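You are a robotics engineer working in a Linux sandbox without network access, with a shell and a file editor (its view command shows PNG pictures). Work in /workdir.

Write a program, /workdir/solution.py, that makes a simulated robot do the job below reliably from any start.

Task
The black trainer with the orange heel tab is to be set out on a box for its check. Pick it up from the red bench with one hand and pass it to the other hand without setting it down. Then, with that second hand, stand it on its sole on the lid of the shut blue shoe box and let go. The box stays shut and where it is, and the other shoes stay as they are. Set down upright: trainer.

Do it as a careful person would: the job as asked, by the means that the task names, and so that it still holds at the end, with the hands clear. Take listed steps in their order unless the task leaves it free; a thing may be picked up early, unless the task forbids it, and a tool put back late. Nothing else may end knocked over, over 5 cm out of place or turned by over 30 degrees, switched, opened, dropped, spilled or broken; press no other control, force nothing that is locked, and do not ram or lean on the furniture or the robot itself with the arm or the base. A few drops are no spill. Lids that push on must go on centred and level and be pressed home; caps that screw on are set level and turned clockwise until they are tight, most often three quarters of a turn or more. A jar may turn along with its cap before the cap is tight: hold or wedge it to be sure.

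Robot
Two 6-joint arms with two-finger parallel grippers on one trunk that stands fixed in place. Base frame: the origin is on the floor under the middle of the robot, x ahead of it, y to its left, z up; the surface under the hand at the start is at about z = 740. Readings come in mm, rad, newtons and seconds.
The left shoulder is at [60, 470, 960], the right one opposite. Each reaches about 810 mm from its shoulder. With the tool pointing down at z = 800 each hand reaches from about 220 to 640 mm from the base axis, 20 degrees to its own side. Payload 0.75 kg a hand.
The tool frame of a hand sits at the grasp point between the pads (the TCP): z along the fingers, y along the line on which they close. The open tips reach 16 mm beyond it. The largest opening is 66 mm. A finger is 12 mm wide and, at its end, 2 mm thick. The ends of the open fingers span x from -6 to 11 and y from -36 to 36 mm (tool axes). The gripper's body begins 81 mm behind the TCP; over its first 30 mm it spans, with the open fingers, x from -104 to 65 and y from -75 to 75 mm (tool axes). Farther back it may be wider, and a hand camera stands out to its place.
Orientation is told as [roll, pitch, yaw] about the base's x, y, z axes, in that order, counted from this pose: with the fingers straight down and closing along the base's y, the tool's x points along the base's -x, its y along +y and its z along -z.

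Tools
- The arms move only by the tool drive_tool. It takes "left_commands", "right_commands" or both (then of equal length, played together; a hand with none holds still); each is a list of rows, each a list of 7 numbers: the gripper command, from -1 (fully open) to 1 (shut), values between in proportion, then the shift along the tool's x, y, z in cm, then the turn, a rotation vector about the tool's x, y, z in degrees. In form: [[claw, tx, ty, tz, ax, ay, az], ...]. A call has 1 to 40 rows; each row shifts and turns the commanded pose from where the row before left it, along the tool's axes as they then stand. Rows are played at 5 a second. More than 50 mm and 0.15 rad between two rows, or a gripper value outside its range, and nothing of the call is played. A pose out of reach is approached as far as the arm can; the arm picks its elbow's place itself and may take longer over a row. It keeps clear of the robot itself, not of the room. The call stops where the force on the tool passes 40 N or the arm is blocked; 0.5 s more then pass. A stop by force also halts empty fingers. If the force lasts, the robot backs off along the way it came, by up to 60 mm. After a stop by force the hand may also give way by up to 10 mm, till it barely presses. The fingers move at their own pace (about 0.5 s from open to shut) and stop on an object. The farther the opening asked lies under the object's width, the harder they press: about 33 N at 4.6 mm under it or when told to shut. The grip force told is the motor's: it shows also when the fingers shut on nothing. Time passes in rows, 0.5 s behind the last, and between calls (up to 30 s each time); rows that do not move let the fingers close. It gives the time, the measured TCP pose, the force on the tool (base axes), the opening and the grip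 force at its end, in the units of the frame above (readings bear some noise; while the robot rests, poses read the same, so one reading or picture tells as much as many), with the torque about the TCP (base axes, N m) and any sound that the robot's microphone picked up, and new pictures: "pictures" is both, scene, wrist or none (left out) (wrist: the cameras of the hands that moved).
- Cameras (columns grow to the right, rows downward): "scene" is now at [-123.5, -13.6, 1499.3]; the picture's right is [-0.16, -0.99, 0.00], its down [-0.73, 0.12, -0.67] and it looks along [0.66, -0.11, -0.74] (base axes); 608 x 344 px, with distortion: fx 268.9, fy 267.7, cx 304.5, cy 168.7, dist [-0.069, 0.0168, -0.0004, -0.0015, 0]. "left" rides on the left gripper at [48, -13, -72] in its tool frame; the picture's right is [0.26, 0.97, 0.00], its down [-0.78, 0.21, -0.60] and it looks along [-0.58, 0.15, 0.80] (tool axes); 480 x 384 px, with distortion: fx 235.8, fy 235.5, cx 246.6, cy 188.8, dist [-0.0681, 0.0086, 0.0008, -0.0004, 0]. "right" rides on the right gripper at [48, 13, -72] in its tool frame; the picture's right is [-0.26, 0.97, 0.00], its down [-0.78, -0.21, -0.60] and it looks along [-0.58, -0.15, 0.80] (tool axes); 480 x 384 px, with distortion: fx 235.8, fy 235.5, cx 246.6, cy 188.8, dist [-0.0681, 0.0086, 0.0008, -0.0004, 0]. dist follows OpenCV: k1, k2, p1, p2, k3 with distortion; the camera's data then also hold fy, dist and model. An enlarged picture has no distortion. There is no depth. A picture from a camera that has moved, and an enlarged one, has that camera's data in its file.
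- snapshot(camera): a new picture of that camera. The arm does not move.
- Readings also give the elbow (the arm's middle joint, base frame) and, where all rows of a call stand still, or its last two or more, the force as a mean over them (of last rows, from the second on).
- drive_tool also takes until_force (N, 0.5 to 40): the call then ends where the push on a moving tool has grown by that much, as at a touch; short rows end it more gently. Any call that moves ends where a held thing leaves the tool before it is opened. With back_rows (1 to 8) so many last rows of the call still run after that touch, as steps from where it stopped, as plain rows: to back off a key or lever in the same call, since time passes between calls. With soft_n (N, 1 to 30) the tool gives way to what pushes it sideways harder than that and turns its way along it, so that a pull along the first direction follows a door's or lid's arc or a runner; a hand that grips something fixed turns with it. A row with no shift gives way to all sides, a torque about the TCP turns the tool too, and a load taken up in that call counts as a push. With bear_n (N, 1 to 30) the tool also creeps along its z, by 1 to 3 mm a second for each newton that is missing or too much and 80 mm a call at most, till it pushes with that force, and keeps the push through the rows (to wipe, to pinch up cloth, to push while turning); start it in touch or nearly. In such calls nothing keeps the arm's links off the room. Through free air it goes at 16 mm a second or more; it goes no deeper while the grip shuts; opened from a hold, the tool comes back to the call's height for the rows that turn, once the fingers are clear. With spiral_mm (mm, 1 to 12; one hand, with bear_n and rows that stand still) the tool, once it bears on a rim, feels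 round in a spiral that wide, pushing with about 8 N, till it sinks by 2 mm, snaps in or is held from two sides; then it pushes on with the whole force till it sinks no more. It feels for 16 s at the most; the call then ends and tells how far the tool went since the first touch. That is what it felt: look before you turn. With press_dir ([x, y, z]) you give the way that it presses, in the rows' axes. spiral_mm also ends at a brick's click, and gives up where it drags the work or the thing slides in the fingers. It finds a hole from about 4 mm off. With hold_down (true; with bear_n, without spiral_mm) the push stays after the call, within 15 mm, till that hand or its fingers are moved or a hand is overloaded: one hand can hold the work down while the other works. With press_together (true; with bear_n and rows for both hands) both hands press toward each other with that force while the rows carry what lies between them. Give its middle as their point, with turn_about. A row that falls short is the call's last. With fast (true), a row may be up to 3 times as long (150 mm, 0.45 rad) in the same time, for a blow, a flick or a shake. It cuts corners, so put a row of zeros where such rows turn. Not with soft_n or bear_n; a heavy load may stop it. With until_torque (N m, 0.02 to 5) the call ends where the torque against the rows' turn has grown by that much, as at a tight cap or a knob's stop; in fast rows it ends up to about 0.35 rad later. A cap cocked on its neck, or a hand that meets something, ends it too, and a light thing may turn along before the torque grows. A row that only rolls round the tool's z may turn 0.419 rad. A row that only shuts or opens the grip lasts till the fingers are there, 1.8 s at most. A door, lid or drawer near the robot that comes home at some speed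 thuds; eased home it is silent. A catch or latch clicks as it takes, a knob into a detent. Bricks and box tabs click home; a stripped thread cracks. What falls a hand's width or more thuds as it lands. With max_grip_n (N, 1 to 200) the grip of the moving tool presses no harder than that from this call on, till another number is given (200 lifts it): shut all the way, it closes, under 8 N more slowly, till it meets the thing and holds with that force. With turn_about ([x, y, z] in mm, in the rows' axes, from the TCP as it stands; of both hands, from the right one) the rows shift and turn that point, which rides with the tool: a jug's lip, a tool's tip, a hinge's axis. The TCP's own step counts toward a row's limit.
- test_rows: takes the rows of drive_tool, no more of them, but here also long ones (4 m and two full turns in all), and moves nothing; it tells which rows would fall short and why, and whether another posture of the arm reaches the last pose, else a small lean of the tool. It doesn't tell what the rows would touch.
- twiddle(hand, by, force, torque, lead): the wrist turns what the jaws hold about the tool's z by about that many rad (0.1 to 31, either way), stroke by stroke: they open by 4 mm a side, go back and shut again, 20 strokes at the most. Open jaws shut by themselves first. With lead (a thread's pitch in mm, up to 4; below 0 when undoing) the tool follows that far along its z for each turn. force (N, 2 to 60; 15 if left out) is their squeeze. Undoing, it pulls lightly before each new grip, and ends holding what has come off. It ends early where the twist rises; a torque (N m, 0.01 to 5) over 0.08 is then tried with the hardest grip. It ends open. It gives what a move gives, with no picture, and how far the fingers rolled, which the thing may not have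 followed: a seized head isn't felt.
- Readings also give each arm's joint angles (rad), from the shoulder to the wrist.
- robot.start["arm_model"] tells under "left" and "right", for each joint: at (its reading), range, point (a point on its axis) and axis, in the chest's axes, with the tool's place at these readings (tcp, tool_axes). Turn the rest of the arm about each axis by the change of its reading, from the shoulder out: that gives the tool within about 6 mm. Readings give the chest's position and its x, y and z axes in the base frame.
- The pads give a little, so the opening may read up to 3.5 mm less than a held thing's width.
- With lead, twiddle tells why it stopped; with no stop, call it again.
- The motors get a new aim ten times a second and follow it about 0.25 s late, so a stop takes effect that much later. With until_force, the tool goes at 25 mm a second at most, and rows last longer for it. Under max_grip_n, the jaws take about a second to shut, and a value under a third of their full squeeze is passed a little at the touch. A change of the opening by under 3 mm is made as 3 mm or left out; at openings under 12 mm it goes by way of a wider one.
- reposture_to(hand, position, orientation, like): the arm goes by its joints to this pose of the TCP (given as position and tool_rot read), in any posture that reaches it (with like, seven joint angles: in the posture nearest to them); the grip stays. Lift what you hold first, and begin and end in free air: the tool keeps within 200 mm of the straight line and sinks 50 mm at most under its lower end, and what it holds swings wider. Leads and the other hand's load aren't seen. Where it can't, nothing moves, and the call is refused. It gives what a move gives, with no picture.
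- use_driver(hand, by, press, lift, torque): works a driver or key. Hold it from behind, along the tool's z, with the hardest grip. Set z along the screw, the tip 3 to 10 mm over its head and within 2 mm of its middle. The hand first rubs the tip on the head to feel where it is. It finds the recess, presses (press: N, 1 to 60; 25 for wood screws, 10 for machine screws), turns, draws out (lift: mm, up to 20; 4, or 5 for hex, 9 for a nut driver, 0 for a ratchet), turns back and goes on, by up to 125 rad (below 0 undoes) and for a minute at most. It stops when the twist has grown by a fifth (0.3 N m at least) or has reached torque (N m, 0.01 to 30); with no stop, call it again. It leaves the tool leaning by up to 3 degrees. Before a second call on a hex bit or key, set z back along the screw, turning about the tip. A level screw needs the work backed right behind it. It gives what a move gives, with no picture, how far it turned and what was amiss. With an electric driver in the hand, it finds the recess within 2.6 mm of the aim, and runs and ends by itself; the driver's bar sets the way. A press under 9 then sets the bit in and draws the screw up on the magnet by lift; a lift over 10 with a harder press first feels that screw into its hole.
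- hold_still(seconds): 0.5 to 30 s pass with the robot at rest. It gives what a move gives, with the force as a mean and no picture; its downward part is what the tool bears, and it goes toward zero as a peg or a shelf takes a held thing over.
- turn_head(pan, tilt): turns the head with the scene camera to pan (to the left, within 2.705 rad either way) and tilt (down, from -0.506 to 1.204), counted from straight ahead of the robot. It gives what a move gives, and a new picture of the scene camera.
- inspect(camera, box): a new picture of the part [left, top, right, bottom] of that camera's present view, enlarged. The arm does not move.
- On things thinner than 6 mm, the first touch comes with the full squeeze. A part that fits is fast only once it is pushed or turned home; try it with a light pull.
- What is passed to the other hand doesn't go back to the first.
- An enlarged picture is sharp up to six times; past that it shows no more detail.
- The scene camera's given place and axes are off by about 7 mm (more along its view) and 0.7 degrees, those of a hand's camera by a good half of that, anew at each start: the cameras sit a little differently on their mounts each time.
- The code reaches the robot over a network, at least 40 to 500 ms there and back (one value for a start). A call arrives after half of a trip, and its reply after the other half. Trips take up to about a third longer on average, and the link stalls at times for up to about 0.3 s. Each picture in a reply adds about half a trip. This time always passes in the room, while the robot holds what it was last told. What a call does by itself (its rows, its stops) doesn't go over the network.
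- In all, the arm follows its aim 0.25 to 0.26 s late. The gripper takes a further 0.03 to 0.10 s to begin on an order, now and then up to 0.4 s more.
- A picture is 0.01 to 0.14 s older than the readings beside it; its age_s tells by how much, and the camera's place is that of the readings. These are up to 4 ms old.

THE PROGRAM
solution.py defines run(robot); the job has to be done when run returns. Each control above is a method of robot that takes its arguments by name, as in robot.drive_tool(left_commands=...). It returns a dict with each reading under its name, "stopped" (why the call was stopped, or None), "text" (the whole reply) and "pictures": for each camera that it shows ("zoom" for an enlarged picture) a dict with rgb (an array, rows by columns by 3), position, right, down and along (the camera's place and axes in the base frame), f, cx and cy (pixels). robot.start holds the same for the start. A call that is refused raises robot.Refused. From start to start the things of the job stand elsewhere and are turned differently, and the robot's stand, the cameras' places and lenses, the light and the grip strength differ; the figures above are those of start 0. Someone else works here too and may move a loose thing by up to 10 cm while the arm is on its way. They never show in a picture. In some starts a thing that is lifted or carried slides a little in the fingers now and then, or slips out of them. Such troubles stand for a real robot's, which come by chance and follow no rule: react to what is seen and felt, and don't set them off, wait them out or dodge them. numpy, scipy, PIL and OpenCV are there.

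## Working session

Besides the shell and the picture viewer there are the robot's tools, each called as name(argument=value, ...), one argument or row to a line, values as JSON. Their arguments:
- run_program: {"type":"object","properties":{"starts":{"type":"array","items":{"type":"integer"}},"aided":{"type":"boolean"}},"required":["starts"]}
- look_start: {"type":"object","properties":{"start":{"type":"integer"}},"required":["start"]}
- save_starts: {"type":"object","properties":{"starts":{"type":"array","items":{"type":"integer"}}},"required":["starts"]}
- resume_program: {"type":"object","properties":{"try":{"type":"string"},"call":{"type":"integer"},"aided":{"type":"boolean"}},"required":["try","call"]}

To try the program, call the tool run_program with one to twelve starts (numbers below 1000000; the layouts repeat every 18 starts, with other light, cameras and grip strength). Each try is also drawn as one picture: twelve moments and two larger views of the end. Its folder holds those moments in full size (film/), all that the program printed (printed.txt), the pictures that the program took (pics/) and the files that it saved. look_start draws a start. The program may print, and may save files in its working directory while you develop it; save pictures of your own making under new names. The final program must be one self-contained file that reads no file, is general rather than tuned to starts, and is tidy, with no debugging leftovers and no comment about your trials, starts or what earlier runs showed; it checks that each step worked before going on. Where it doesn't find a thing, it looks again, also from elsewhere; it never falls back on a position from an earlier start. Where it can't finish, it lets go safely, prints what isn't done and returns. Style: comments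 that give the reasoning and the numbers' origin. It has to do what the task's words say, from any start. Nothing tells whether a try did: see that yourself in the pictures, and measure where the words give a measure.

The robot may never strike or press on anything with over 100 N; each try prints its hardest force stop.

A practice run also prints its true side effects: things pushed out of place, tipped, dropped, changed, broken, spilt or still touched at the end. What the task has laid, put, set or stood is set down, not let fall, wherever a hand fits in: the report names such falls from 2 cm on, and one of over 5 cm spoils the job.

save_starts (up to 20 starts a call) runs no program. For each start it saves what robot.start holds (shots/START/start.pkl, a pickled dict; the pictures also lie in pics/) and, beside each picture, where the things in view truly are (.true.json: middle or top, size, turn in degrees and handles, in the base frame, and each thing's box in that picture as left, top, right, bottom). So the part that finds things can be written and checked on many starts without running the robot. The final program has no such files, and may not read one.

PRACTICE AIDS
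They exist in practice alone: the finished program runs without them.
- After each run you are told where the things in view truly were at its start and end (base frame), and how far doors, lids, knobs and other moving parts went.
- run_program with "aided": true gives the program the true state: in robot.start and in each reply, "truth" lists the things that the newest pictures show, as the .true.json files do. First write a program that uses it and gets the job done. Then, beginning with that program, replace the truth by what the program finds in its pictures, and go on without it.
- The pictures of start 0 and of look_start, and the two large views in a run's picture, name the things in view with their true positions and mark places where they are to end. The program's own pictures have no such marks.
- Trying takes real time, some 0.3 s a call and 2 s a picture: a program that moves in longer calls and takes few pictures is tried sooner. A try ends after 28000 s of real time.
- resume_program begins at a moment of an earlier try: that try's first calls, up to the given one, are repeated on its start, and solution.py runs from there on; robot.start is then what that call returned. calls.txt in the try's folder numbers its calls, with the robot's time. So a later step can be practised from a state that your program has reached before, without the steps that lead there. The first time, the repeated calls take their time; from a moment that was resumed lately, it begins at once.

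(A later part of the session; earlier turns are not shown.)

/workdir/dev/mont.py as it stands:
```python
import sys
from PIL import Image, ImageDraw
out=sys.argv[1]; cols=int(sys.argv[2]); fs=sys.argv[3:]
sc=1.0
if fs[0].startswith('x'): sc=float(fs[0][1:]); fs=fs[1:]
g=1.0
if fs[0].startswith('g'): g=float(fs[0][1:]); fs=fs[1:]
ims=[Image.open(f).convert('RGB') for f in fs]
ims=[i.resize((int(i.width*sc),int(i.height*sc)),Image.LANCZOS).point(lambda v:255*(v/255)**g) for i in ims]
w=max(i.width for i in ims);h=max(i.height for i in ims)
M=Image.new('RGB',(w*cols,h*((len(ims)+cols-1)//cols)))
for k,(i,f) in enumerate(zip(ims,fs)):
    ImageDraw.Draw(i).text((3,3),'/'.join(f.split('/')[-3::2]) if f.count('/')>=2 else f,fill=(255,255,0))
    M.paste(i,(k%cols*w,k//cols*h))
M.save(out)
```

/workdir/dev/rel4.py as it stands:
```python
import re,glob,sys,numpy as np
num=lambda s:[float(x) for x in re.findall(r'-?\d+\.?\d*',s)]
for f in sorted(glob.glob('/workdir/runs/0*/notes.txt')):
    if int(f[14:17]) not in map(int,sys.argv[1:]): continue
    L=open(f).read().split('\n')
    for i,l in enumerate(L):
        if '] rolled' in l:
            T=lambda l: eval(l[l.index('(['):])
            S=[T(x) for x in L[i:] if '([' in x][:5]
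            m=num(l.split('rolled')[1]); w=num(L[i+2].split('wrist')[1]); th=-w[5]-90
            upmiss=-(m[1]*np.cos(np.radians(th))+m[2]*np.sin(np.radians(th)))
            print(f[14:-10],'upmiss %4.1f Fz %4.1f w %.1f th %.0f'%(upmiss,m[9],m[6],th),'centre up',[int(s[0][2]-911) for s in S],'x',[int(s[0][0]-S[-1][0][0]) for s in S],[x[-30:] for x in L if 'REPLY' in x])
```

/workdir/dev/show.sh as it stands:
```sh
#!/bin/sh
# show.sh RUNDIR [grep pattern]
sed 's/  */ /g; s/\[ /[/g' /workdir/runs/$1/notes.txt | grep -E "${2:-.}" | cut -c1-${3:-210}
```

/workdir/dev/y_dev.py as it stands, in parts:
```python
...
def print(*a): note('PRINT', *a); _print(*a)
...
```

View /workdir/runs/040_start2016/film.png

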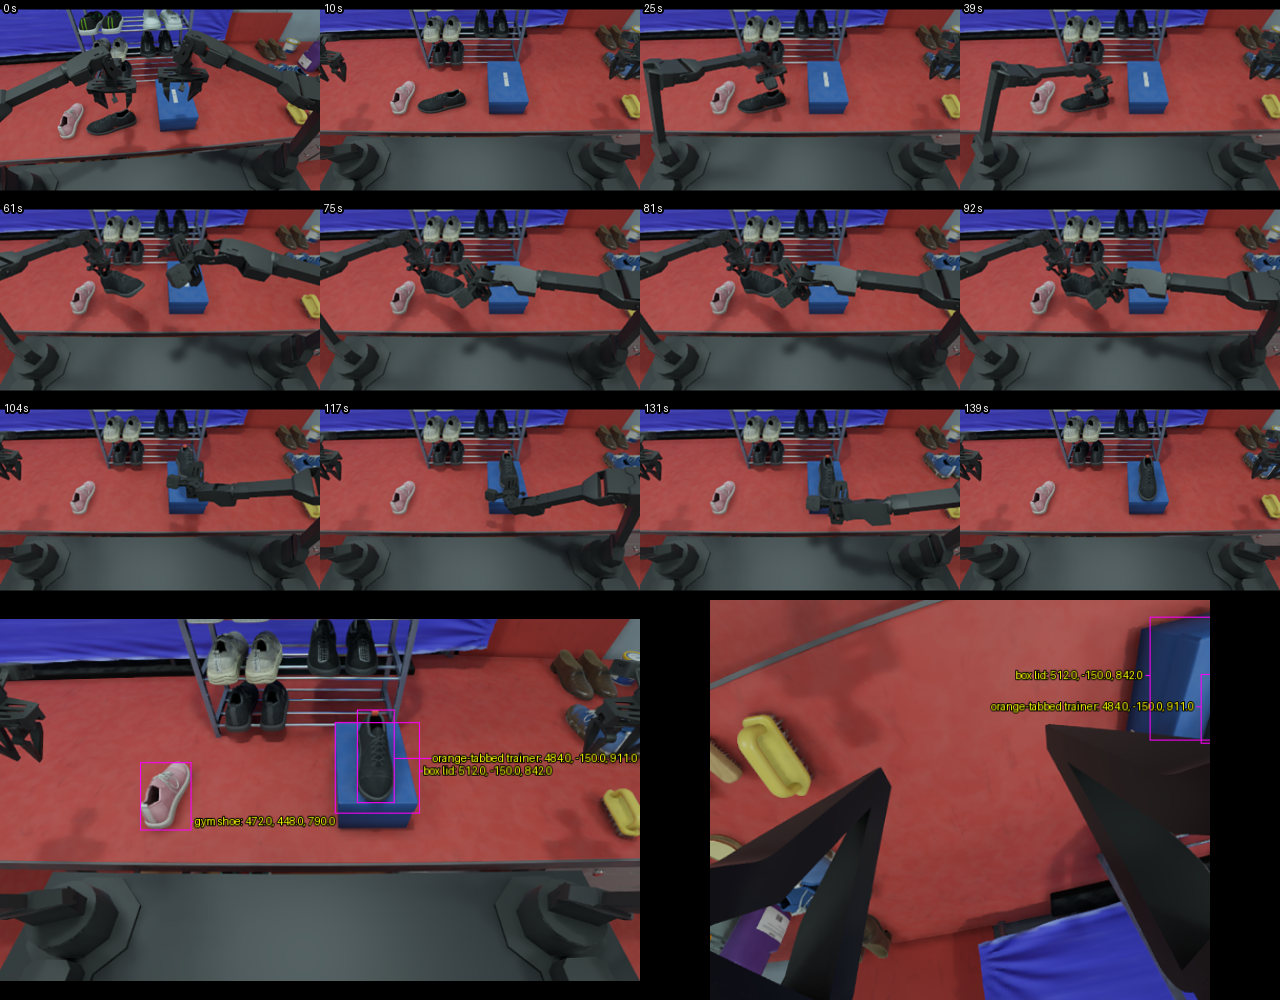

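View /workdir/runs/040_start5331/film.png

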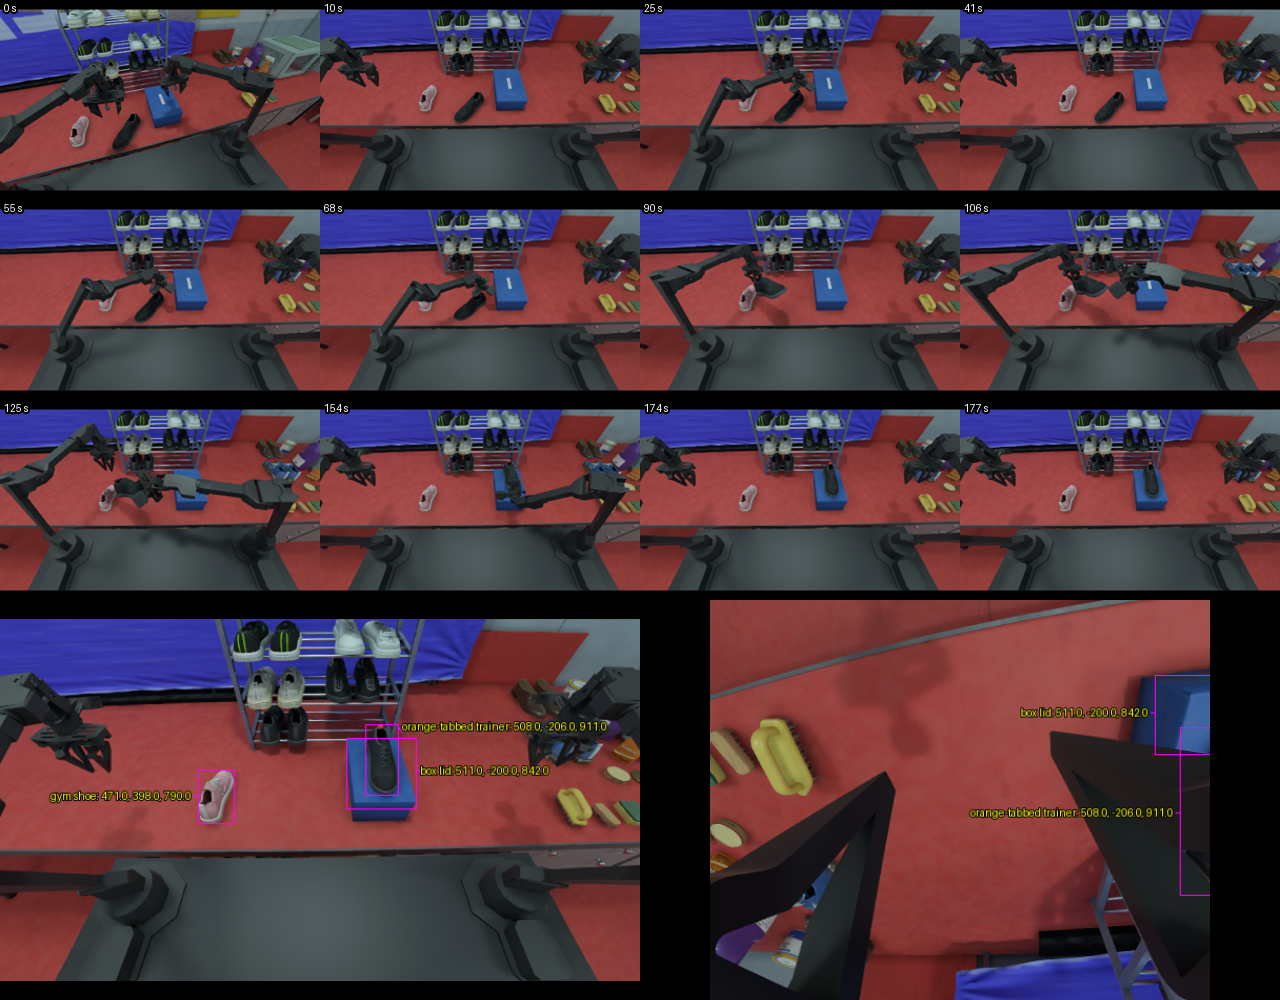

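View /workdir/runs/040_start13114/film.png

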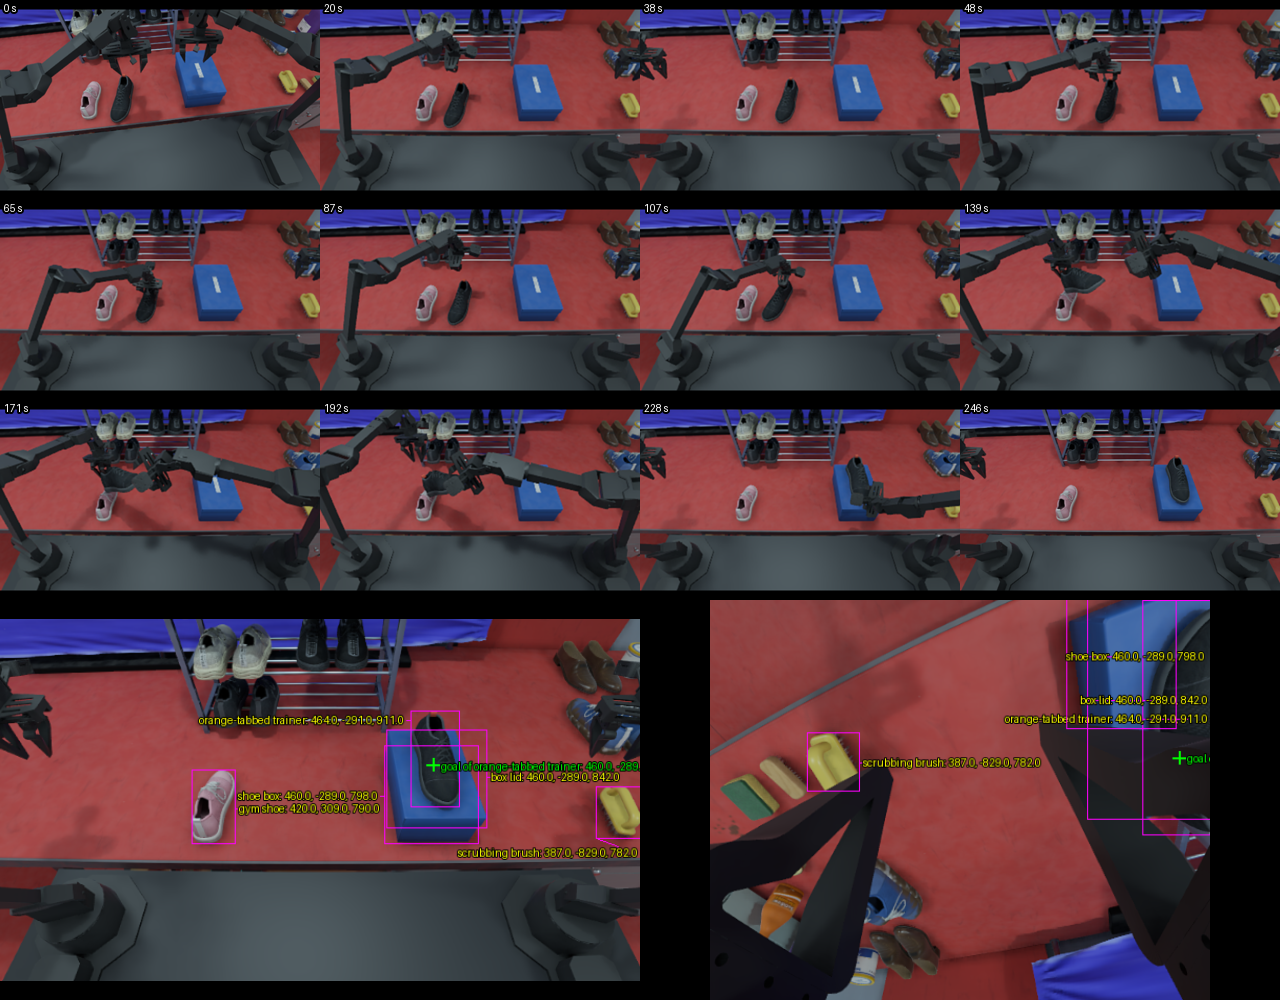

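```bash
cd /workdir; dev/show.sh 039_start144 '.' 250 | awk '/\] toe /{p=1} p' | sed 's/short.* q / q /' | grep -v leeway; python dev/rel4.py 039; python dev/rel4.py 038
```

```text
[83] toe 41.9
[88] follow l 8 [1.2 -1.4 1.1 0.2 -0. 0.3]  q [-22.8 13.5 73.6 -12.9 96.8 7.2] fw [1. 1. 0. 0.3 1. 0. ] F [-2.8, 1.1, -4.5]
[91] follow l 9 [1.9 -0.1 -0.2 0.7 -0.9 0.2]  q [16.3 -20.4 105. 0. 95.3 16.3] fw [1. 0. 1. 1. 0. 1.] F [-5.5, -3.6, -4.2]
[91] kept -1.11
[91] m024 shoe 209 0.79 [338.3 130.3 950.3] ypr [-128.1 -38.4 3.5] moved [-0.2 0.1 -3.7 0. -4.5 0.7] 
[91] slide [-0.3 -2.3 -1. 4.5 0.7 0.2] 39.9
[96] follow r 20 [-3.6 12.7 2.5 -1.3 0.1 -0.7]  q [63.7 11.4 109.6 -87.2 59.2 26. ] fw [0. 0. 1. 0. 0.3 1. ] F [2.5, 9.8, -0.6]
[96] kept 0.67
[96] m025 shoe 169 0.61 [509. -138.4 960.3] ypr [-179.6 -12.7 0.5] moved [1.1 0.6 0. -0.2 0.6 0.3] 
[96] slide [0. 0. -0. 0. -0. 0.] 39.8
[96] m026 shoe 118 0.66 [494.1 -131.1 956.4] ypr [-178.3 -16.2 -7.9] moved [12.6 -0.6 -1.8 -8.2 -3. 1.4] ([510.0, -141.0, 990.0], -178.0, 18, [896.0, 1084.0])
[96] over lid [28.4 -10.5 47.4 -7.5 -4.3 1.2]
[96] m027 box 80 1.00 [507.4 -141.7 759.7] ypr [-180. 0.1 -0.1] moved [1.9 0.2 2.1 -0.1 0.1 -0.1] 
[103] follow r 2 [-2. 3.6 -2.7 -0.8 -0.2 0.2]  q [63.1 15.3 108.9 -91.4 62.1 22.7] fw [0. 1. 0. 0. 1. 0.] F [-4.5, -9.1, 0.1]
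[103] kept 0.67
[103] m028 shoe 179 0.69 [520.4 -147.2 964.5] ypr [178.7 -9.7 8.3] moved [0.8 0.2 -0.3 0. 0. -0.2] 
[103] slide [-0. 0. 0. 0. -0. 0.] 39.8
[103] m029 shoe 119 0.60 [512. -142.8 952.8] ypr [179.8 -12.5 3.5] moved [5.6 -1.2 -8.4 -4.6 -2.6 1.1] ([521.0, -144.0, 995.0], 180.0, 16, [905.0, 1085.0])
[103] over lid [8.3 1.1 48. 3.4 -0.5 -0.2]
[103] m030 box 77 1.00 [507.8 -141.9 759.3] ypr [180. 0.1 -0.1] moved [-0.4 0.2 1.8 -0.1 0.1 -0.1] 
[109] follow r 3 [0.7 -1.1 1.3 -0.3 0.3 0.3]  q [63.7 17.6 111.3 -93.4 62.1 31.5] fw [0.7 1. 1. 0. 1. 1. ] F [-0.4, -0.9, 0.0]
[109] kept 0.62
[109] m031 shoe 162 0.64 [519.8 -147.9 940.8] ypr [178.5 -9.8 4.5] moved [0.9 0.2 -0.1 -0. -0.2 -0. ] 
[109] slide [0. 0. 0. 0. 0. -0.] 39.8
[109] m032 shoe 136 0.76 [506.7 -143.7 933.5] ypr [179.4 -12.9 -1.7] moved [10.9 0.5 -4.4 -6.1 -3.3 0.8] ([519.0, -150.0, 970.0], 179.0, 15, [883.0, 1058.0])
[109] over lid [9.9 1.8 27.9 -1.9 -0.9 -0.6]
[115] follow r 3 [-3.6 -2.5 -2.1 0.3 -0.6 0.1]  q [63.2 22.5 112.2 -97.5 62.6 36.8] fw [0. 1. 1. 0. 1. 1.] F [-1.5, -4.5, 0.4]
[115] kept 0.57
[115] m033 shoe 169 0.64 [521.9 -142.2 908.5] ypr [179.1 -9.6 6.8] moved [0.6 0.2 -0.9 0.6 -1.3 -0.7] 
[115] slide [0. 0. -0. 0. 0. -0.] 39.8
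[115] m034 shoe 156 0.76 [506.1 -140.5 902.3] ypr [179.8 -12.6 1.5] moved [13.6 2.1 -4.6 -4.5 -4.2 0.2] ([522.0, -145.0, 940.0], 180.0, 14, [853.0, 1027.0])
[115] over lid [4.1 -1.3 -2.7 1.5 -0.6 -0.1]
[115] tip [86.5 -2.5 50.8] 5.410062429790297
[120] follow r 9 [-1. -5.8 -1.9 0.7 -0.2 0.9]  q [62.1 18.4 108.5 -67.9 51.1 14.8] fw [0. 0. 0. 1. 0. 0.] F [-1.6, -3.2, 0.0]
[120] rolled [-1. -5.8 -1.9 0.7 -0.2 0.9] 56.9 [-1.6, -3.2, 0.0] 7.4
[120] m035 shoe 183 0.65 [508.7 -147.6 887.8] ypr [177.2 -3.7 3.1] moved [8.6 1.3 14.4 -1.4 -8.1 -3.2] 
[120] wrist [95.5 -4.5 26.6] ypr [92.2 -0.8 -123.2]
[120] m036 shoe 118 0.37 [497. -138.3 878.7] ypr [178.3 -1.5 -2. ] moved [6. -2.2 1.2 -2. -1.5 -1.5] ([500.0, -146.0, 925.0], 178.0, 7, [856.0, 995.0])
[120] over lid [10.8 -3.5 1.2 -2. -1.5 -1.6]
[124] follow r 1 [0. 2.3 1.7 -0. 0.1 -0.1]  q [62.1 17.7 107.9 -68. 51.6 14.8] fw [0.5 0. 0. 1. 1. 0. ] F [-0.2, 2.6, 0.8]
[124] stage raised ([500.0, -146.0, 926.0], 178.0, 8, [856.0, 995.0])
[126] stage open ([499.0, -146.0, 924.0], 178.0, 7, [856.0, 991.0])
[130] follow r 9 [0.9 0.5 1.5 -0.3 0.5 0.2]  q [67.5 14.3 111.6 -66.4 55.7 17.4] fw [1. 0. 1. 1. 1. 1.] F [1.5, 3.9, -2.1]
[130] stage out ([491.0, -146.0, 911.0], 179.0, 0, [859.0, 963.0])
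[133] follow r 8 [0.5 -0. 1.1 0.2 0.3 0.1]  q [78.3 6.4 110.9 -58.5 68.2 13.6] fw [1. 0. 0. 1. 1. 0.] F [1.0, 2.4, -1.4]
[138] follow r 17 [2.9 1.4 1.3 -0.8 -0.6 -0.2]  q [-16.2 -20.4 105. 0. 95.3 -16.2] fw [0. 0. 0. 1. 1. 0.] F [0.0, 0.3, -2.6]
[139] m037 shoe 209 0.97 [483. -138. 875.7] ypr [178.1 0.7 -0. ] moved [0.7 2.1 15.7 -0.1 0.7 8.1] ([491.0, -146.0, 911.0], 179.0, 0, [859.0, 963.0])
[139] m038 shoe 71 -0.15 [497.4 -143. 866.5] ypr [-1. -0.1 0.5] moved [14.4 -4.6 6.5 0.5 -0.1 9. ] ([491.0, -146.0, 911.0], 179.0, 0, [859.0, 963.0])
[139] m039 box 225 0.91 [509.3 -141.5 757.3] ypr [0.1 -0.6 0.4] moved [-8.9 0.8 7.5 0.2 -0.3 -0.3] 
[139] PRINT The trainer has been passed on and stands on the lid.
039_start134 upmiss -6.9 Fz  0.9 w 56.5 th 38 centre up [0, 1, 0, 0, 0] x [-1, 0, 0, 0, 0] []
039_start136 upmiss  8.6 Fz  4.6 w 57.8 th 36 centre up [8, 8, 6, 0, 0] x [4, 4, 4, 0, 0] []
039_start139 upmiss  8.9 Fz  3.2 w 57.6 th 37 centre up [6, 8, 6, 0, 0] x [4, 5, 4, 0, 0] []
039_start140 upmiss  7.8 Fz  1.4 w 57.2 th 34 centre up [10, 11, 9, 0, 0] x [6, 6, 5, 0, 0] []
039_start141 upmiss  9.5 Fz  0.6 w 58.1 th 35 centre up [10, 11, 9, 0, 0] x [6, 7, 5, 0, 0] []
039_start143 upmiss  7.5 Fz  1.3 w 57.8 th 34 centre up [7, 8, 6, 0, 0] x [5, 5, 4, 0, 0] []
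039_start144 upmiss  5.9 Fz  0.0 w 56.9 th 33 centre up [14, 15, 13, 0, 0] x [9, 9, 8, 0, 0] []
039_start145 upmiss  0.4 Fz  0.3 w 58.1 th 38 centre up [4, 5, 3, 0, 0] x [2, 3, 2, 0, 0] []
039_start146 upmiss  8.5 Fz  0.9 w 57.8 th 35 centre up [5, 7, 5, 0, 0] x [5, 6, 4, 0, 0] []
039_start147 upmiss  4.3 Fz  0.0 w 58.0 th 35 centre up [6, 7, 5, 0, 0] x [4, 4, 3, 0, 0] []
039_start148 upmiss  9.0 Fz  2.0 w 58.0 th 35 centre up [8, 9, 7, 0, 0] x [5, 6, 5, 0, 0] []
039_start149 upmiss  2.3 Fz  0.8 w 58.0 th 35 centre up [7, 8, 6, 0, 0] x [4, 5, 4, 0, 0] []
038_start120 upmiss  5.9 Fz  0.1 w 58.7 th 40 centre up [1, 2, 0, 0, 0] x [1, 1, 0, 0, 0] []
038_start128 upmiss  4.4 Fz -0.4 w 58.9 th 37 centre up [4, 5, 4, 0, 0] x [2, 3, 2, 0, 0] []
038_start129 upmiss  9.5 Fz  4.0 w 58.3 th 36 centre up [10, 10, 9, 0, 0] x [6, 6, 5, 0, 0] []
038_start130 upmiss  9.8 Fz  3.2 w 58.0 th 35 centre up [11, 11, 9, 0, 0] x [7, 7, 6, 0, 0] []
038_start131 upmiss  3.3 Fz  1.7 w 58.0 th 36 centre up [7, 9, 7, 0, 0] x [4, 5, 4, 0, 0] []
038_start132 upmiss 12.7 Fz  2.4 w 56.9 th 33 centre up [13, 14, 11, 0, 0] x [8, 8, 7, 0, 0] []
038_start133 upmiss  7.5 Fz  3.7 w 54.9 th 35 centre up [7, 9, 6, 0, 0] x [4, 5, 4, 0, 0] []
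038_start134 upmiss -5.7 Fz -0.6 w 55.2 th 38 centre up [2, 3, 0, 0, 0] x [-1, 1, 0, 0, 0] []
038_start135 upmiss  8.7 Fz  3.2 w 57.4 th 34 centre up [9, 9, 7, 0, 0] x [5, 6, 4, 0, 0] []
038_start137 upmiss 10.9 Fz  3.5 w 53.2 th 33 centre up [10, 13, 10, 0, 0] x [5, 8, 6, 0, 0] []
038_start138 upmiss  8.2 Fz  4.6 w 59.7 th 39 centre up [3, 3, 2, 0, 0] x [2, 2, 1, 0, 0] []
038_start142 upmiss  5.1 Fz  0.0 w 55.6 th 31 centre up [11, 14, 11, 0, 0] x [8, 9, 7, 0, 0] []
```

```bash
cd /workdir/runs/040_start5331; sed -n 1,30p calls.txt | cut -c1-200; ls pics | grep png | head -24 | tr '\n' ' '; python - <<'P'
import json,glob
for f in sorted(glob.glob('pics/*_left.json'))[:16]:
    d=json.load(open(f)); print(f, d['position'])
P
python ../../dev/mont.py /tmp/m.png 3 $(ls pics/*_left.png | sed -n 3,8p)
```

```text
1 4.4 s drive_tool
2 4.7 s snapshot
3 8.3 s drive_tool
4 8.7 s snapshot
5 10.3 s turn_head
6 10.9 s inspect
7 12.2 s inspect
8 18.2 s drive_tool
9 18.6 s snapshot
10 22.2 s drive_tool
11 22.5 s snapshot
12 25.1 s drive_tool
13 25.4 s snapshot
14 28.1 s drive_tool
15 28.4 s snapshot
16 30.6 s drive_tool
17 30.9 s snapshot
18 34.1 s drive_tool
19 39.8 s drive_tool
20 41.1 s turn_head
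21 41.8 s inspect
22 42.9 s inspect
23 48.9 s drive_tool
24 49.2 s snapshot
25 52.3 s drive_tool
26 52.6 s snapshot
27 55.0 s drive_tool
28 55.3 s snapshot
29 57.2 s drive_tool
30 57.5 s snapshot
000_left.png 000_right.png 000_scene.png 002_left.png 005_right.png 006_scene.png 007_zoom.png 008_zoom.png 011_left.png 013_left.png 016_left.png 018_left.png 021_left.png 025_scene.png 026_zoom.png 027_zoom.png 030_left.png 032_left.png 035_left.png 037_left.png 039_left.png 042_left.png 044_left.png 047_left.png pics/000_left.json [223.0, 86.3, 1155.8]
pics/002_left.json [253.2, 529.0, 1159.1]
pics/011_left.json [443.0, 91.8, 1035.6]
pics/013_left.json [444.3, 62.0, 966.4]
pics/016_left.json [450.4, 54.0, 934.1]
pics/018_left.json [455.0, 47.7, 919.6]
pics/021_left.json [459.6, 45.9, 919.1]
pics/030_left.json [444.5, 89.7, 1009.9]
pics/032_left.json [441.5, 63.4, 962.0]
pics/035_left.json [446.0, 55.5, 925.7]
pics/037_left.json [447.1, 56.8, 926.0]
pics/039_left.json [454.1, 51.5, 913.8]
pics/042_left.json [452.4, 53.4, 889.9]
pics/044_left.json [454.2, 51.2, 902.8]
pics/047_left.json [463.4, 44.5, 878.2]
pics/051_left.json [463.2, 46.2, 907.1]
```

View /tmp/m.png

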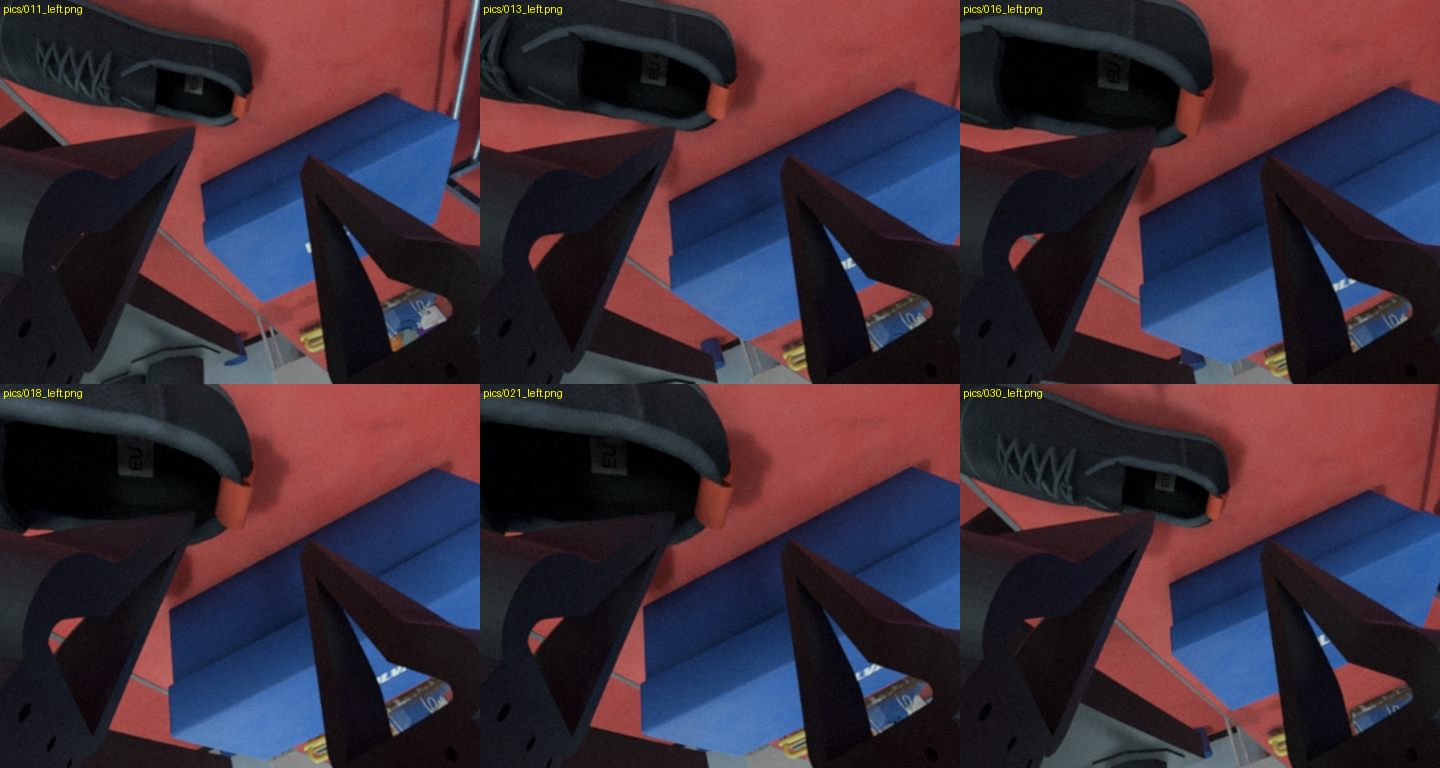

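run_program(
  starts=[18012,36013,54014,72015,90016,108017,126030,144031,162032,180033,198034,216035],
)

```text
start 18012: the program ran to its end; ended at 164 s after 65 calls; force stops 0; side effects: none; picture: runs/041_start18012/film.png
truly, at the start (base frame, mm): orange-tabbed trainer middle [357.0, 158.0, 792.0], turned 24.0 degrees; box lid middle [460.0, -229.0, 842.0], turned 0.0 degrees; shoe box middle [460.0, -229.0, 798.0], turned 0.0 degrees; gym shoe middle [420.0, 369.0, 790.0], turned 0.0 degrees
truly, at the end (base frame, mm): orange-tabbed trainer middle [473.0, -232.0, 911.0], turned -179.0 degrees; box lid middle [460.0, -229.0, 842.0], turned 0.0 degrees; gym shoe middle [420.0, 369.0, 790.0], turned 0.0 degrees
The trainer has been passed on and stands on the lid.

start 36013: the program ran to its end; ended at 123 s after 60 calls; force stops 0; side effects: none; picture: runs/041_start36013/film.png
truly, at the start (base frame, mm): orange-tabbed trainer middle [468.0, 113.0, 792.0], turned 97.0 degrees; box lid middle [420.0, -200.0, 842.0], turned 0.0 degrees; shoe box middle [420.0, -200.0, 798.0], turned 0.0 degrees; gym shoe middle [380.0, 398.0, 790.0], turned 0.0 degrees
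truly, at the end (base frame, mm): orange-tabbed trainer middle [418.0, -198.0, 911.0], turned -180.0 degrees; box lid middle [420.0, -200.0, 842.0], turned 0.0 degrees; gym shoe middle [380.0, 398.0, 790.0], turned 0.0 degrees
The trainer has been passed on and stands on the lid.

start 54014: the program ran to its end; ended at 122 s after 70 calls; force stops 0; side effects: none; picture: runs/041_start54014/film.png
truly, at the start (base frame, mm): orange-tabbed trainer middle [421.0, 278.0, 792.0], turned 165.0 degrees; box lid middle [460.0, -42.0, 842.0], turned 0.0 degrees; shoe box middle [460.0, -42.0, 798.0], turned 0.0 degrees; gym shoe middle [420.0, 556.0, 790.0], turned 0.0 degrees
truly, at the end (base frame, mm): orange-tabbed trainer middle [460.0, -43.0, 911.0], turned 180.0 degrees; box lid middle [460.0, -42.0, 842.0], turned 0.0 degrees; gym shoe middle [420.0, 556.0, 790.0], turned 0.0 degrees
The trainer has been passed on and stands on the lid.

start 72015: the program ran to its end; ended at 143 s after 75 calls; force stops 0; side effects: none; picture: runs/041_start72015/film.png
truly, at the start (base frame, mm): orange-tabbed trainer middle [371.0, 234.0, 792.0], turned -166.0 degrees; box lid middle [460.0, -92.0, 842.0], turned 0.0 degrees; shoe box middle [460.0, -92.0, 798.0], turned 0.0 degrees
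truly, at the end (base frame, mm): orange-tabbed trainer middle [456.0, -93.0, 911.0], turned -179.0 degrees; box lid middle [460.0, -92.0, 842.0], turned 0.0 degrees; gym shoe middle [420.0, 506.0, 790.0], turned 0.0 degrees
Looking again: the trainer is not where the left hand expects it.
The trainer has been passed on and stands on the lid.

start 90016: the program ran to its end; ended at 136 s after 63 calls; force stops 0; side effects: none; picture: runs/041_start90016/film.png
truly, at the start (base frame, mm): orange-tabbed trainer middle [527.0, 217.0, 792.0], turned -45.0 degrees; box lid middle [440.0, -150.0, 842.0], turned 0.0 degrees; shoe box middle [440.0, -150.0, 798.0], turned 0.0 degrees; gym shoe middle [400.0, 448.0, 790.0], turned 0.0 degrees
truly, at the end (base frame, mm): orange-tabbed trainer middle [438.0, -149.0, 911.0], turned -180.0 degrees; box lid middle [440.0, -150.0, 842.0], turned 0.0 degrees; gym shoe middle [400.0, 448.0, 790.0], turned 0.0 degrees
The trainer has been passed on and stands on the lid.

start 108017: the program ran to its end; ended at 137 s after 59 calls; force stops 0; side effects: none; picture: runs/041_start108017/film.png
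truly, at the start (base frame, mm): orange-tabbed trainer middle [381.0, 280.0, 792.0], turned -140.0 degrees; box lid middle [460.0, -75.0, 842.0], turned 0.0 degrees; shoe box middle [460.0, -75.0, 798.0], turned 0.0 degrees; gym shoe middle [420.0, 523.0, 790.0], turned 0.0 degrees
truly, at the end (base frame, mm): orange-tabbed trainer middle [447.0, -70.0, 911.0], turned -179.0 degrees; box lid middle [460.0, -75.0, 842.0], turned 0.0 degrees; gym shoe middle [420.0, 523.0, 790.0], turned 0.0 degrees
The trainer has been passed on and stands on the lid.

start 126030: the program ran to its end; ended at 158 s after 71 calls; force stops 0; side effects: none; picture: runs/041_start126030/film.png
truly, at the start (base frame, mm): orange-tabbed trainer middle [357.0, 158.0, 792.0], turned 24.0 degrees; box lid middle [460.0, -229.0, 842.0], turned 0.0 degrees; shoe box middle [460.0, -229.0, 798.0], turned 0.0 degrees; gym shoe middle [420.0, 369.0, 790.0], turned 0.0 degrees
truly, at the end (base frame, mm): orange-tabbed trainer middle [474.0, -232.0, 911.0], turned -179.0 degrees; box lid middle [460.0, -229.0, 842.0], turned 0.0 degrees; gym shoe middle [420.0, 369.0, 790.0], turned 0.0 degrees
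The trainer has been passed on and stands on the lid.

start 144031: the program ran to its end; ended at 208 s after 103 calls; force stops 0; side effects: none; picture: runs/041_start144031/film.png
truly, at the start (base frame, mm): orange-tabbed trainer middle [468.0, 113.0, 792.0], turned 97.0 degrees; box lid middle [420.0, -200.0, 842.0], turned 0.0 degrees; shoe box middle [420.0, -200.0, 798.0], turned 0.0 degrees; gym shoe middle [380.0, 398.0, 790.0], turned 0.0 degrees
truly, at the end (base frame, mm): orange-tabbed trainer middle [428.0, -202.0, 911.0], turned -180.0 degrees; box lid middle [420.0, -200.0, 842.0], turned 0.0 degrees; gym shoe middle [380.0, 398.0, 790.0], turned 0.0 degrees
Looking again: the trainer is not where the left hand expects it.
The trainer has been passed on and stands on the lid.

start 162032: the program ran to its end; ended at 123 s after 64 calls; force stops 0; side effects: none; picture: runs/041_start162032/film.png
truly, at the start (base frame, mm): orange-tabbed trainer middle [421.0, 278.0, 792.0], turned 165.0 degrees; box lid middle [460.0, -42.0, 842.0], turned 0.0 degrees; shoe box middle [460.0, -42.0, 798.0], turned 0.0 degrees; gym shoe middle [420.0, 556.0, 790.0], turned 0.0 degrees; trail shoe middle [838.0, 281.0, 1017.0], turned 1.0 degrees; green-striped trainer middle [830.0, 282.0, 1187.0], turned 0.0 degrees; trail shoe middle [840.0, 169.0, 1017.0], turned -1.0 degrees; green-striped trainer middle [831.0, 169.0, 1186.0], turned -1.0 degrees
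truly, at the end (base frame, mm): orange-tabbed trainer middle [457.0, -43.0, 911.0], turned 180.0 degrees; box lid middle [460.0, -42.0, 842.0], turned 0.0 degrees; gym shoe middle [420.0, 556.0, 790.0], turned 0.0 degrees
The trainer has been passed on and stands on the lid.

start 180033: the program ran to its end; ended at 107 s after 66 calls; force stops 0; side effects: none; picture: runs/041_start180033/film.png
truly, at the start (base frame, mm): orange-tabbed trainer middle [371.0, 234.0, 792.0], turned -166.0 degrees; box lid middle [460.0, -92.0, 842.0], turned 0.0 degrees; shoe box middle [460.0, -92.0, 798.0], turned 0.0 degrees
truly, at the end (base frame, mm): orange-tabbed trainer middle [455.0, -92.0, 911.0], turned -178.0 degrees; box lid middle [460.0, -92.0, 842.0], turned 0.0 degrees; gym shoe middle [420.0, 506.0, 790.0], turned 0.0 degrees
The trainer has been passed on and stands on the lid.

start 198034: the program ran to its end; ended at 138 s after 70 calls; force stops 0; side effects: none; picture: runs/041_start198034/film.png
truly, at the start (base frame, mm): orange-tabbed trainer middle [527.0, 217.0, 792.0], turned -45.0 degrees; box lid middle [440.0, -150.0, 842.0], turned 0.0 degrees; shoe box middle [440.0, -150.0, 798.0], turned 0.0 degrees; gym shoe middle [400.0, 448.0, 790.0], turned 0.0 degrees
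truly, at the end (base frame, mm): orange-tabbed trainer middle [430.0, -151.0, 911.0], turned -179.0 degrees; box lid middle [440.0, -150.0, 842.0], turned 0.0 degrees; gym shoe middle [400.0, 448.0, 790.0], turned 0.0 degrees
Looking again: the trainer is not where the left hand expects it.
The trainer has been passed on and stands on the lid.

start 216035: the program ran to its end; ended at 111 s after 59 calls; force stops 0; side effects: none; picture: runs/041_start216035/film.png
truly, at the start (base frame, mm): orange-tabbed trainer middle [381.0, 280.0, 792.0], turned -140.0 degrees; box lid middle [460.0, -75.0, 842.0], turned 0.0 degrees; shoe box middle [460.0, -75.0, 798.0], turned 0.0 degrees; gym shoe middle [420.0, 523.0, 790.0], turned 0.0 degrees
truly, at the end (base frame, mm): orange-tabbed trainer middle [455.0, -73.0, 911.0], turned -179.0 degrees; box lid middle [460.0, -75.0, 842.0], turned 0.0 degrees; gym shoe middle [420.0, 523.0, 790.0], turned 0.0 degrees
The trainer has been passed on and stands on the lid.
```

run_program(
  starts=[234000,252001,270002,288003,306004,324005,342006,360007,378008,396009,414010,432011],
)

```text
start 234000: the program ran to its end; ended at 174 s after 79 calls; force stops 0; side effects: none; picture: runs/042_start234000/film.png
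truly, at the start (base frame, mm): orange-tabbed trainer middle [424.0, 211.0, 792.0], turned 105.0 degrees; box lid middle [512.0, -150.0, 842.0], turned 0.0 degrees; shoe box middle [512.0, -150.0, 798.0], turned 0.0 degrees; gym shoe middle [472.0, 448.0, 790.0], turned 0.0 degrees
truly, at the end (base frame, mm): orange-tabbed trainer middle [508.0, -150.0, 911.0], turned 177.0 degrees; box lid middle [512.0, -150.0, 842.0], turned 0.0 degrees; gym shoe middle [472.0, 448.0, 790.0], turned 0.0 degrees
Looking again: the trainer is not where the left hand expects it.
The trainer has been passed on and stands on the lid.

start 252001: the program ran to its end; ended at 145 s after 70 calls; force stops 0; side effects: none; picture: runs/042_start252001/film.png
truly, at the start (base frame, mm): orange-tabbed trainer middle [542.0, 379.0, 792.0], turned 149.0 degrees; box lid middle [460.0, -24.0, 842.0], turned 0.0 degrees; shoe box middle [460.0, -24.0, 798.0], turned 0.0 degrees
truly, at the end (base frame, mm): orange-tabbed trainer middle [441.0, -27.0, 911.0], turned -178.0 degrees; box lid middle [460.0, -24.0, 842.0], turned 0.0 degrees; gym shoe middle [420.0, 574.0, 790.0], turned 0.0 degrees; scrubbing brush middle [387.0, -829.0, 782.0], turned -10.0 degrees
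Looking again: the trainer is not where the left hand expects it.
The trainer has been passed on and stands on the lid.

start 270002: the program ran to its end; ended at 130 s after 63 calls; force stops 0; side effects: none; picture: runs/042_start270002/film.png
truly, at the start (base frame, mm): orange-tabbed trainer middle [485.0, 216.0, 792.0], turned -64.0 degrees; box lid middle [410.0, -97.0, 842.0], turned 0.0 degrees; shoe box middle [410.0, -97.0, 798.0], turned 0.0 degrees; gym shoe middle [370.0, 501.0, 790.0], turned 0.0 degrees
truly, at the end (base frame, mm): orange-tabbed trainer middle [407.0, -95.0, 911.0], turned 179.0 degrees; box lid middle [410.0, -97.0, 842.0], turned 0.0 degrees; gym shoe middle [370.0, 501.0, 790.0], turned 0.0 degrees
The trainer has been passed on and stands on the lid.

start 288003: the program ran to its end; ended at 131 s after 62 calls; force stops 0; side effects: none; picture: runs/042_start288003/film.png
truly, at the start (base frame, mm): orange-tabbed trainer middle [371.0, 83.0, 792.0], turned 143.0 degrees; box lid middle [511.0, -200.0, 842.0], turned 0.0 degrees; shoe box middle [511.0, -200.0, 798.0], turned 0.0 degrees
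truly, at the end (base frame, mm): orange-tabbed trainer middle [503.0, -199.0, 911.0], turned -178.0 degrees; box lid middle [511.0, -200.0, 842.0], turned 0.0 degrees; gym shoe middle [471.0, 398.0, 790.0], turned 0.0 degrees
The trainer has been passed on and stands on the lid.

start 306004: the program ran to its end; ended at 114 s after 61 calls; force stops 0; side effects: none; picture: runs/042_start306004/film.png
truly, at the start (base frame, mm): orange-tabbed trainer middle [414.0, 309.0, 792.0], turned -102.0 degrees; box lid middle [410.0, -82.0, 842.0], turned 0.0 degrees; shoe box middle [410.0, -82.0, 798.0], turned 0.0 degrees; gym shoe middle [370.0, 516.0, 790.0], turned 0.0 degrees; trail shoe middle [788.0, 281.0, 1017.0], turned 1.0 degrees; trail shoe middle [790.0, 168.0, 1017.0], turned -1.0 degrees; green-striped trainer middle [781.0, 282.0, 1187.0], turned 0.0 degrees; green-striped trainer middle [781.0, 169.0, 1186.0], turned -1.0 degrees
truly, at the end (base frame, mm): orange-tabbed trainer middle [413.0, -82.0, 911.0], turned -179.0 degrees; box lid middle [410.0, -82.0, 842.0], turned 0.0 degrees; gym shoe middle [370.0, 516.0, 790.0], turned 0.0 degrees
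The trainer has been passed on and stands on the lid.

start 324005: the program ran to its end; ended at 111 s after 59 calls; force stops 0; side effects: none; picture: runs/042_start324005/film.png
truly, at the start (base frame, mm): orange-tabbed trainer middle [362.0, 286.0, 792.0], turned -44.0 degrees; box lid middle [460.0, -12.0, 842.0], turned 0.0 degrees; shoe box middle [460.0, -12.0, 798.0], turned 0.0 degrees; gym shoe middle [420.0, 586.0, 790.0], turned 0.0 degrees; trail shoe middle [838.0, 231.0, 1017.0], turned 1.0 degrees
truly, at the end (base frame, mm): orange-tabbed trainer middle [456.0, -9.0, 911.0], turned -179.0 degrees; box lid middle [460.0, -12.0, 842.0], turned 0.0 degrees; gym shoe middle [420.0, 586.0, 790.0], turned 0.0 degrees
The trainer has been passed on and stands on the lid.

start 342006: the program ran to its end; ended at 152 s after 79 calls; force stops 0; side effects: none; picture: runs/042_start342006/film.png
truly, at the start (base frame, mm): orange-tabbed trainer middle [395.0, 296.0, 792.0], turned -39.0 degrees; box lid middle [510.0, -61.0, 842.0], turned 0.0 degrees; shoe box middle [510.0, -61.0, 798.0], turned 0.0 degrees
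truly, at the end (base frame, mm): orange-tabbed trainer middle [496.0, -60.0, 911.0], turned -179.0 degrees; box lid middle [510.0, -61.0, 842.0], turned 0.0 degrees; gym shoe middle [470.0, 537.0, 790.0], turned 0.0 degrees; scrubbing brush middle [437.0, -830.0, 782.0], turned -10.0 degrees
Looking again: the trainer is not where the left hand expects it.
The trainer has been passed on and stands on the lid.

start 360007: the program ran to its end; ended at 162 s after 77 calls; force stops 0; side effects: none; picture: runs/042_start360007/film.png
truly, at the start (base frame, mm): orange-tabbed trainer middle [345.0, 154.0, 792.0], turned 110.0 degrees; box lid middle [403.0, -150.0, 842.0], turned 0.0 degrees; shoe box middle [403.0, -150.0, 798.0], turned 0.0 degrees; gym shoe middle [363.0, 448.0, 790.0], turned 0.0 degrees
truly, at the end (base frame, mm): orange-tabbed trainer middle [401.0, -152.0, 911.0], turned -178.0 degrees; box lid middle [403.0, -150.0, 842.0], turned 0.0 degrees; gym shoe middle [363.0, 448.0, 790.0], turned 0.0 degrees
Looking again: the trainer is not where the left hand expects it.
The trainer has been passed on and stands on the lid.

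start 378008: the program ran to its end; ended at 122 s after 66 calls; force stops 0; side effects: none; picture: runs/042_start378008/film.png
truly, at the start (base frame, mm): orange-tabbed trainer middle [396.0, 371.0, 792.0], turned -155.0 degrees; box lid middle [460.0, -35.0, 842.0], turned 0.0 degrees; gym shoe middle [420.0, 563.0, 790.0], turned 0.0 degrees; green-striped trainer middle [830.0, 282.0, 1187.0], turned 0.0 degrees
truly, at the end (base frame, mm): orange-tabbed trainer middle [457.0, -34.0, 911.0], turned 179.0 degrees; box lid middle [460.0, -35.0, 842.0], turned 0.0 degrees; gym shoe middle [420.0, 563.0, 790.0], turned 0.0 degrees
The trainer has been passed on and stands on the lid.

start 396009: the program ran to its end; ended at 124 s after 78 calls; force stops 0; side effects: none; picture: runs/042_start396009/film.png
truly, at the start (base frame, mm): orange-tabbed trainer middle [451.0, 269.0, 792.0], turned -46.0 degrees; box lid middle [410.0, -69.0, 842.0], turned 0.0 degrees; shoe box middle [410.0, -69.0, 798.0], turned 0.0 degrees
truly, at the end (base frame, mm): orange-tabbed trainer middle [406.0, -68.0, 911.0], turned -180.0 degrees; box lid middle [410.0, -69.0, 842.0], turned 0.0 degrees; gym shoe middle [370.0, 529.0, 790.0], turned 0.0 degrees; scrubbing brush middle [337.0, -829.0, 782.0], turned -10.0 degrees
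The trainer has been passed on and stands on the lid.

start 414010: the program ran to its end; ended at 119 s after 63 calls; force stops 0; side effects: none; picture: runs/042_start414010/film.png
truly, at the start (base frame, mm): orange-tabbed trainer middle [392.0, 139.0, 792.0], turned 169.0 degrees; box lid middle [460.0, -289.0, 842.0], turned 0.0 degrees; shoe box middle [460.0, -289.0, 798.0], turned 0.0 degrees; gym shoe middle [420.0, 309.0, 790.0], turned 0.0 degrees
truly, at the end (base frame, mm): orange-tabbed trainer middle [461.0, -291.0, 911.0], turned -177.0 degrees; box lid middle [460.0, -289.0, 842.0], turned 0.0 degrees; gym shoe middle [420.0, 309.0, 790.0], turned 0.0 degrees; scrubbing brush middle [387.0, -829.0, 782.0], turned -10.0 degrees; shoe box middle [460.0, -289.0, 798.0], turned 0.0 degrees
The trainer has been passed on and stands on the lid.

start 432011: the program ran to its end; ended at 129 s after 70 calls; force stops 0; side effects: none; picture: runs/042_start432011/film.png
truly, at the start (base frame, mm): orange-tabbed trainer middle [390.0, -12.0, 792.0], turned -86.0 degrees; box lid middle [510.0, -333.0, 842.0], turned 0.0 degrees; gym shoe middle [470.0, 265.0, 790.0], turned 0.0 degrees; shoe box middle [510.0, -333.0, 798.0], turned 0.0 degrees
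truly, at the end (base frame, mm): orange-tabbed trainer middle [505.0, -329.0, 911.0], turned 180.0 degrees; box lid middle [510.0, -333.0, 842.0], turned 0.0 degrees; shoe box middle [510.0, -333.0, 798.0], turned 0.0 degrees
The trainer has been passed on and stands on the lid.
```

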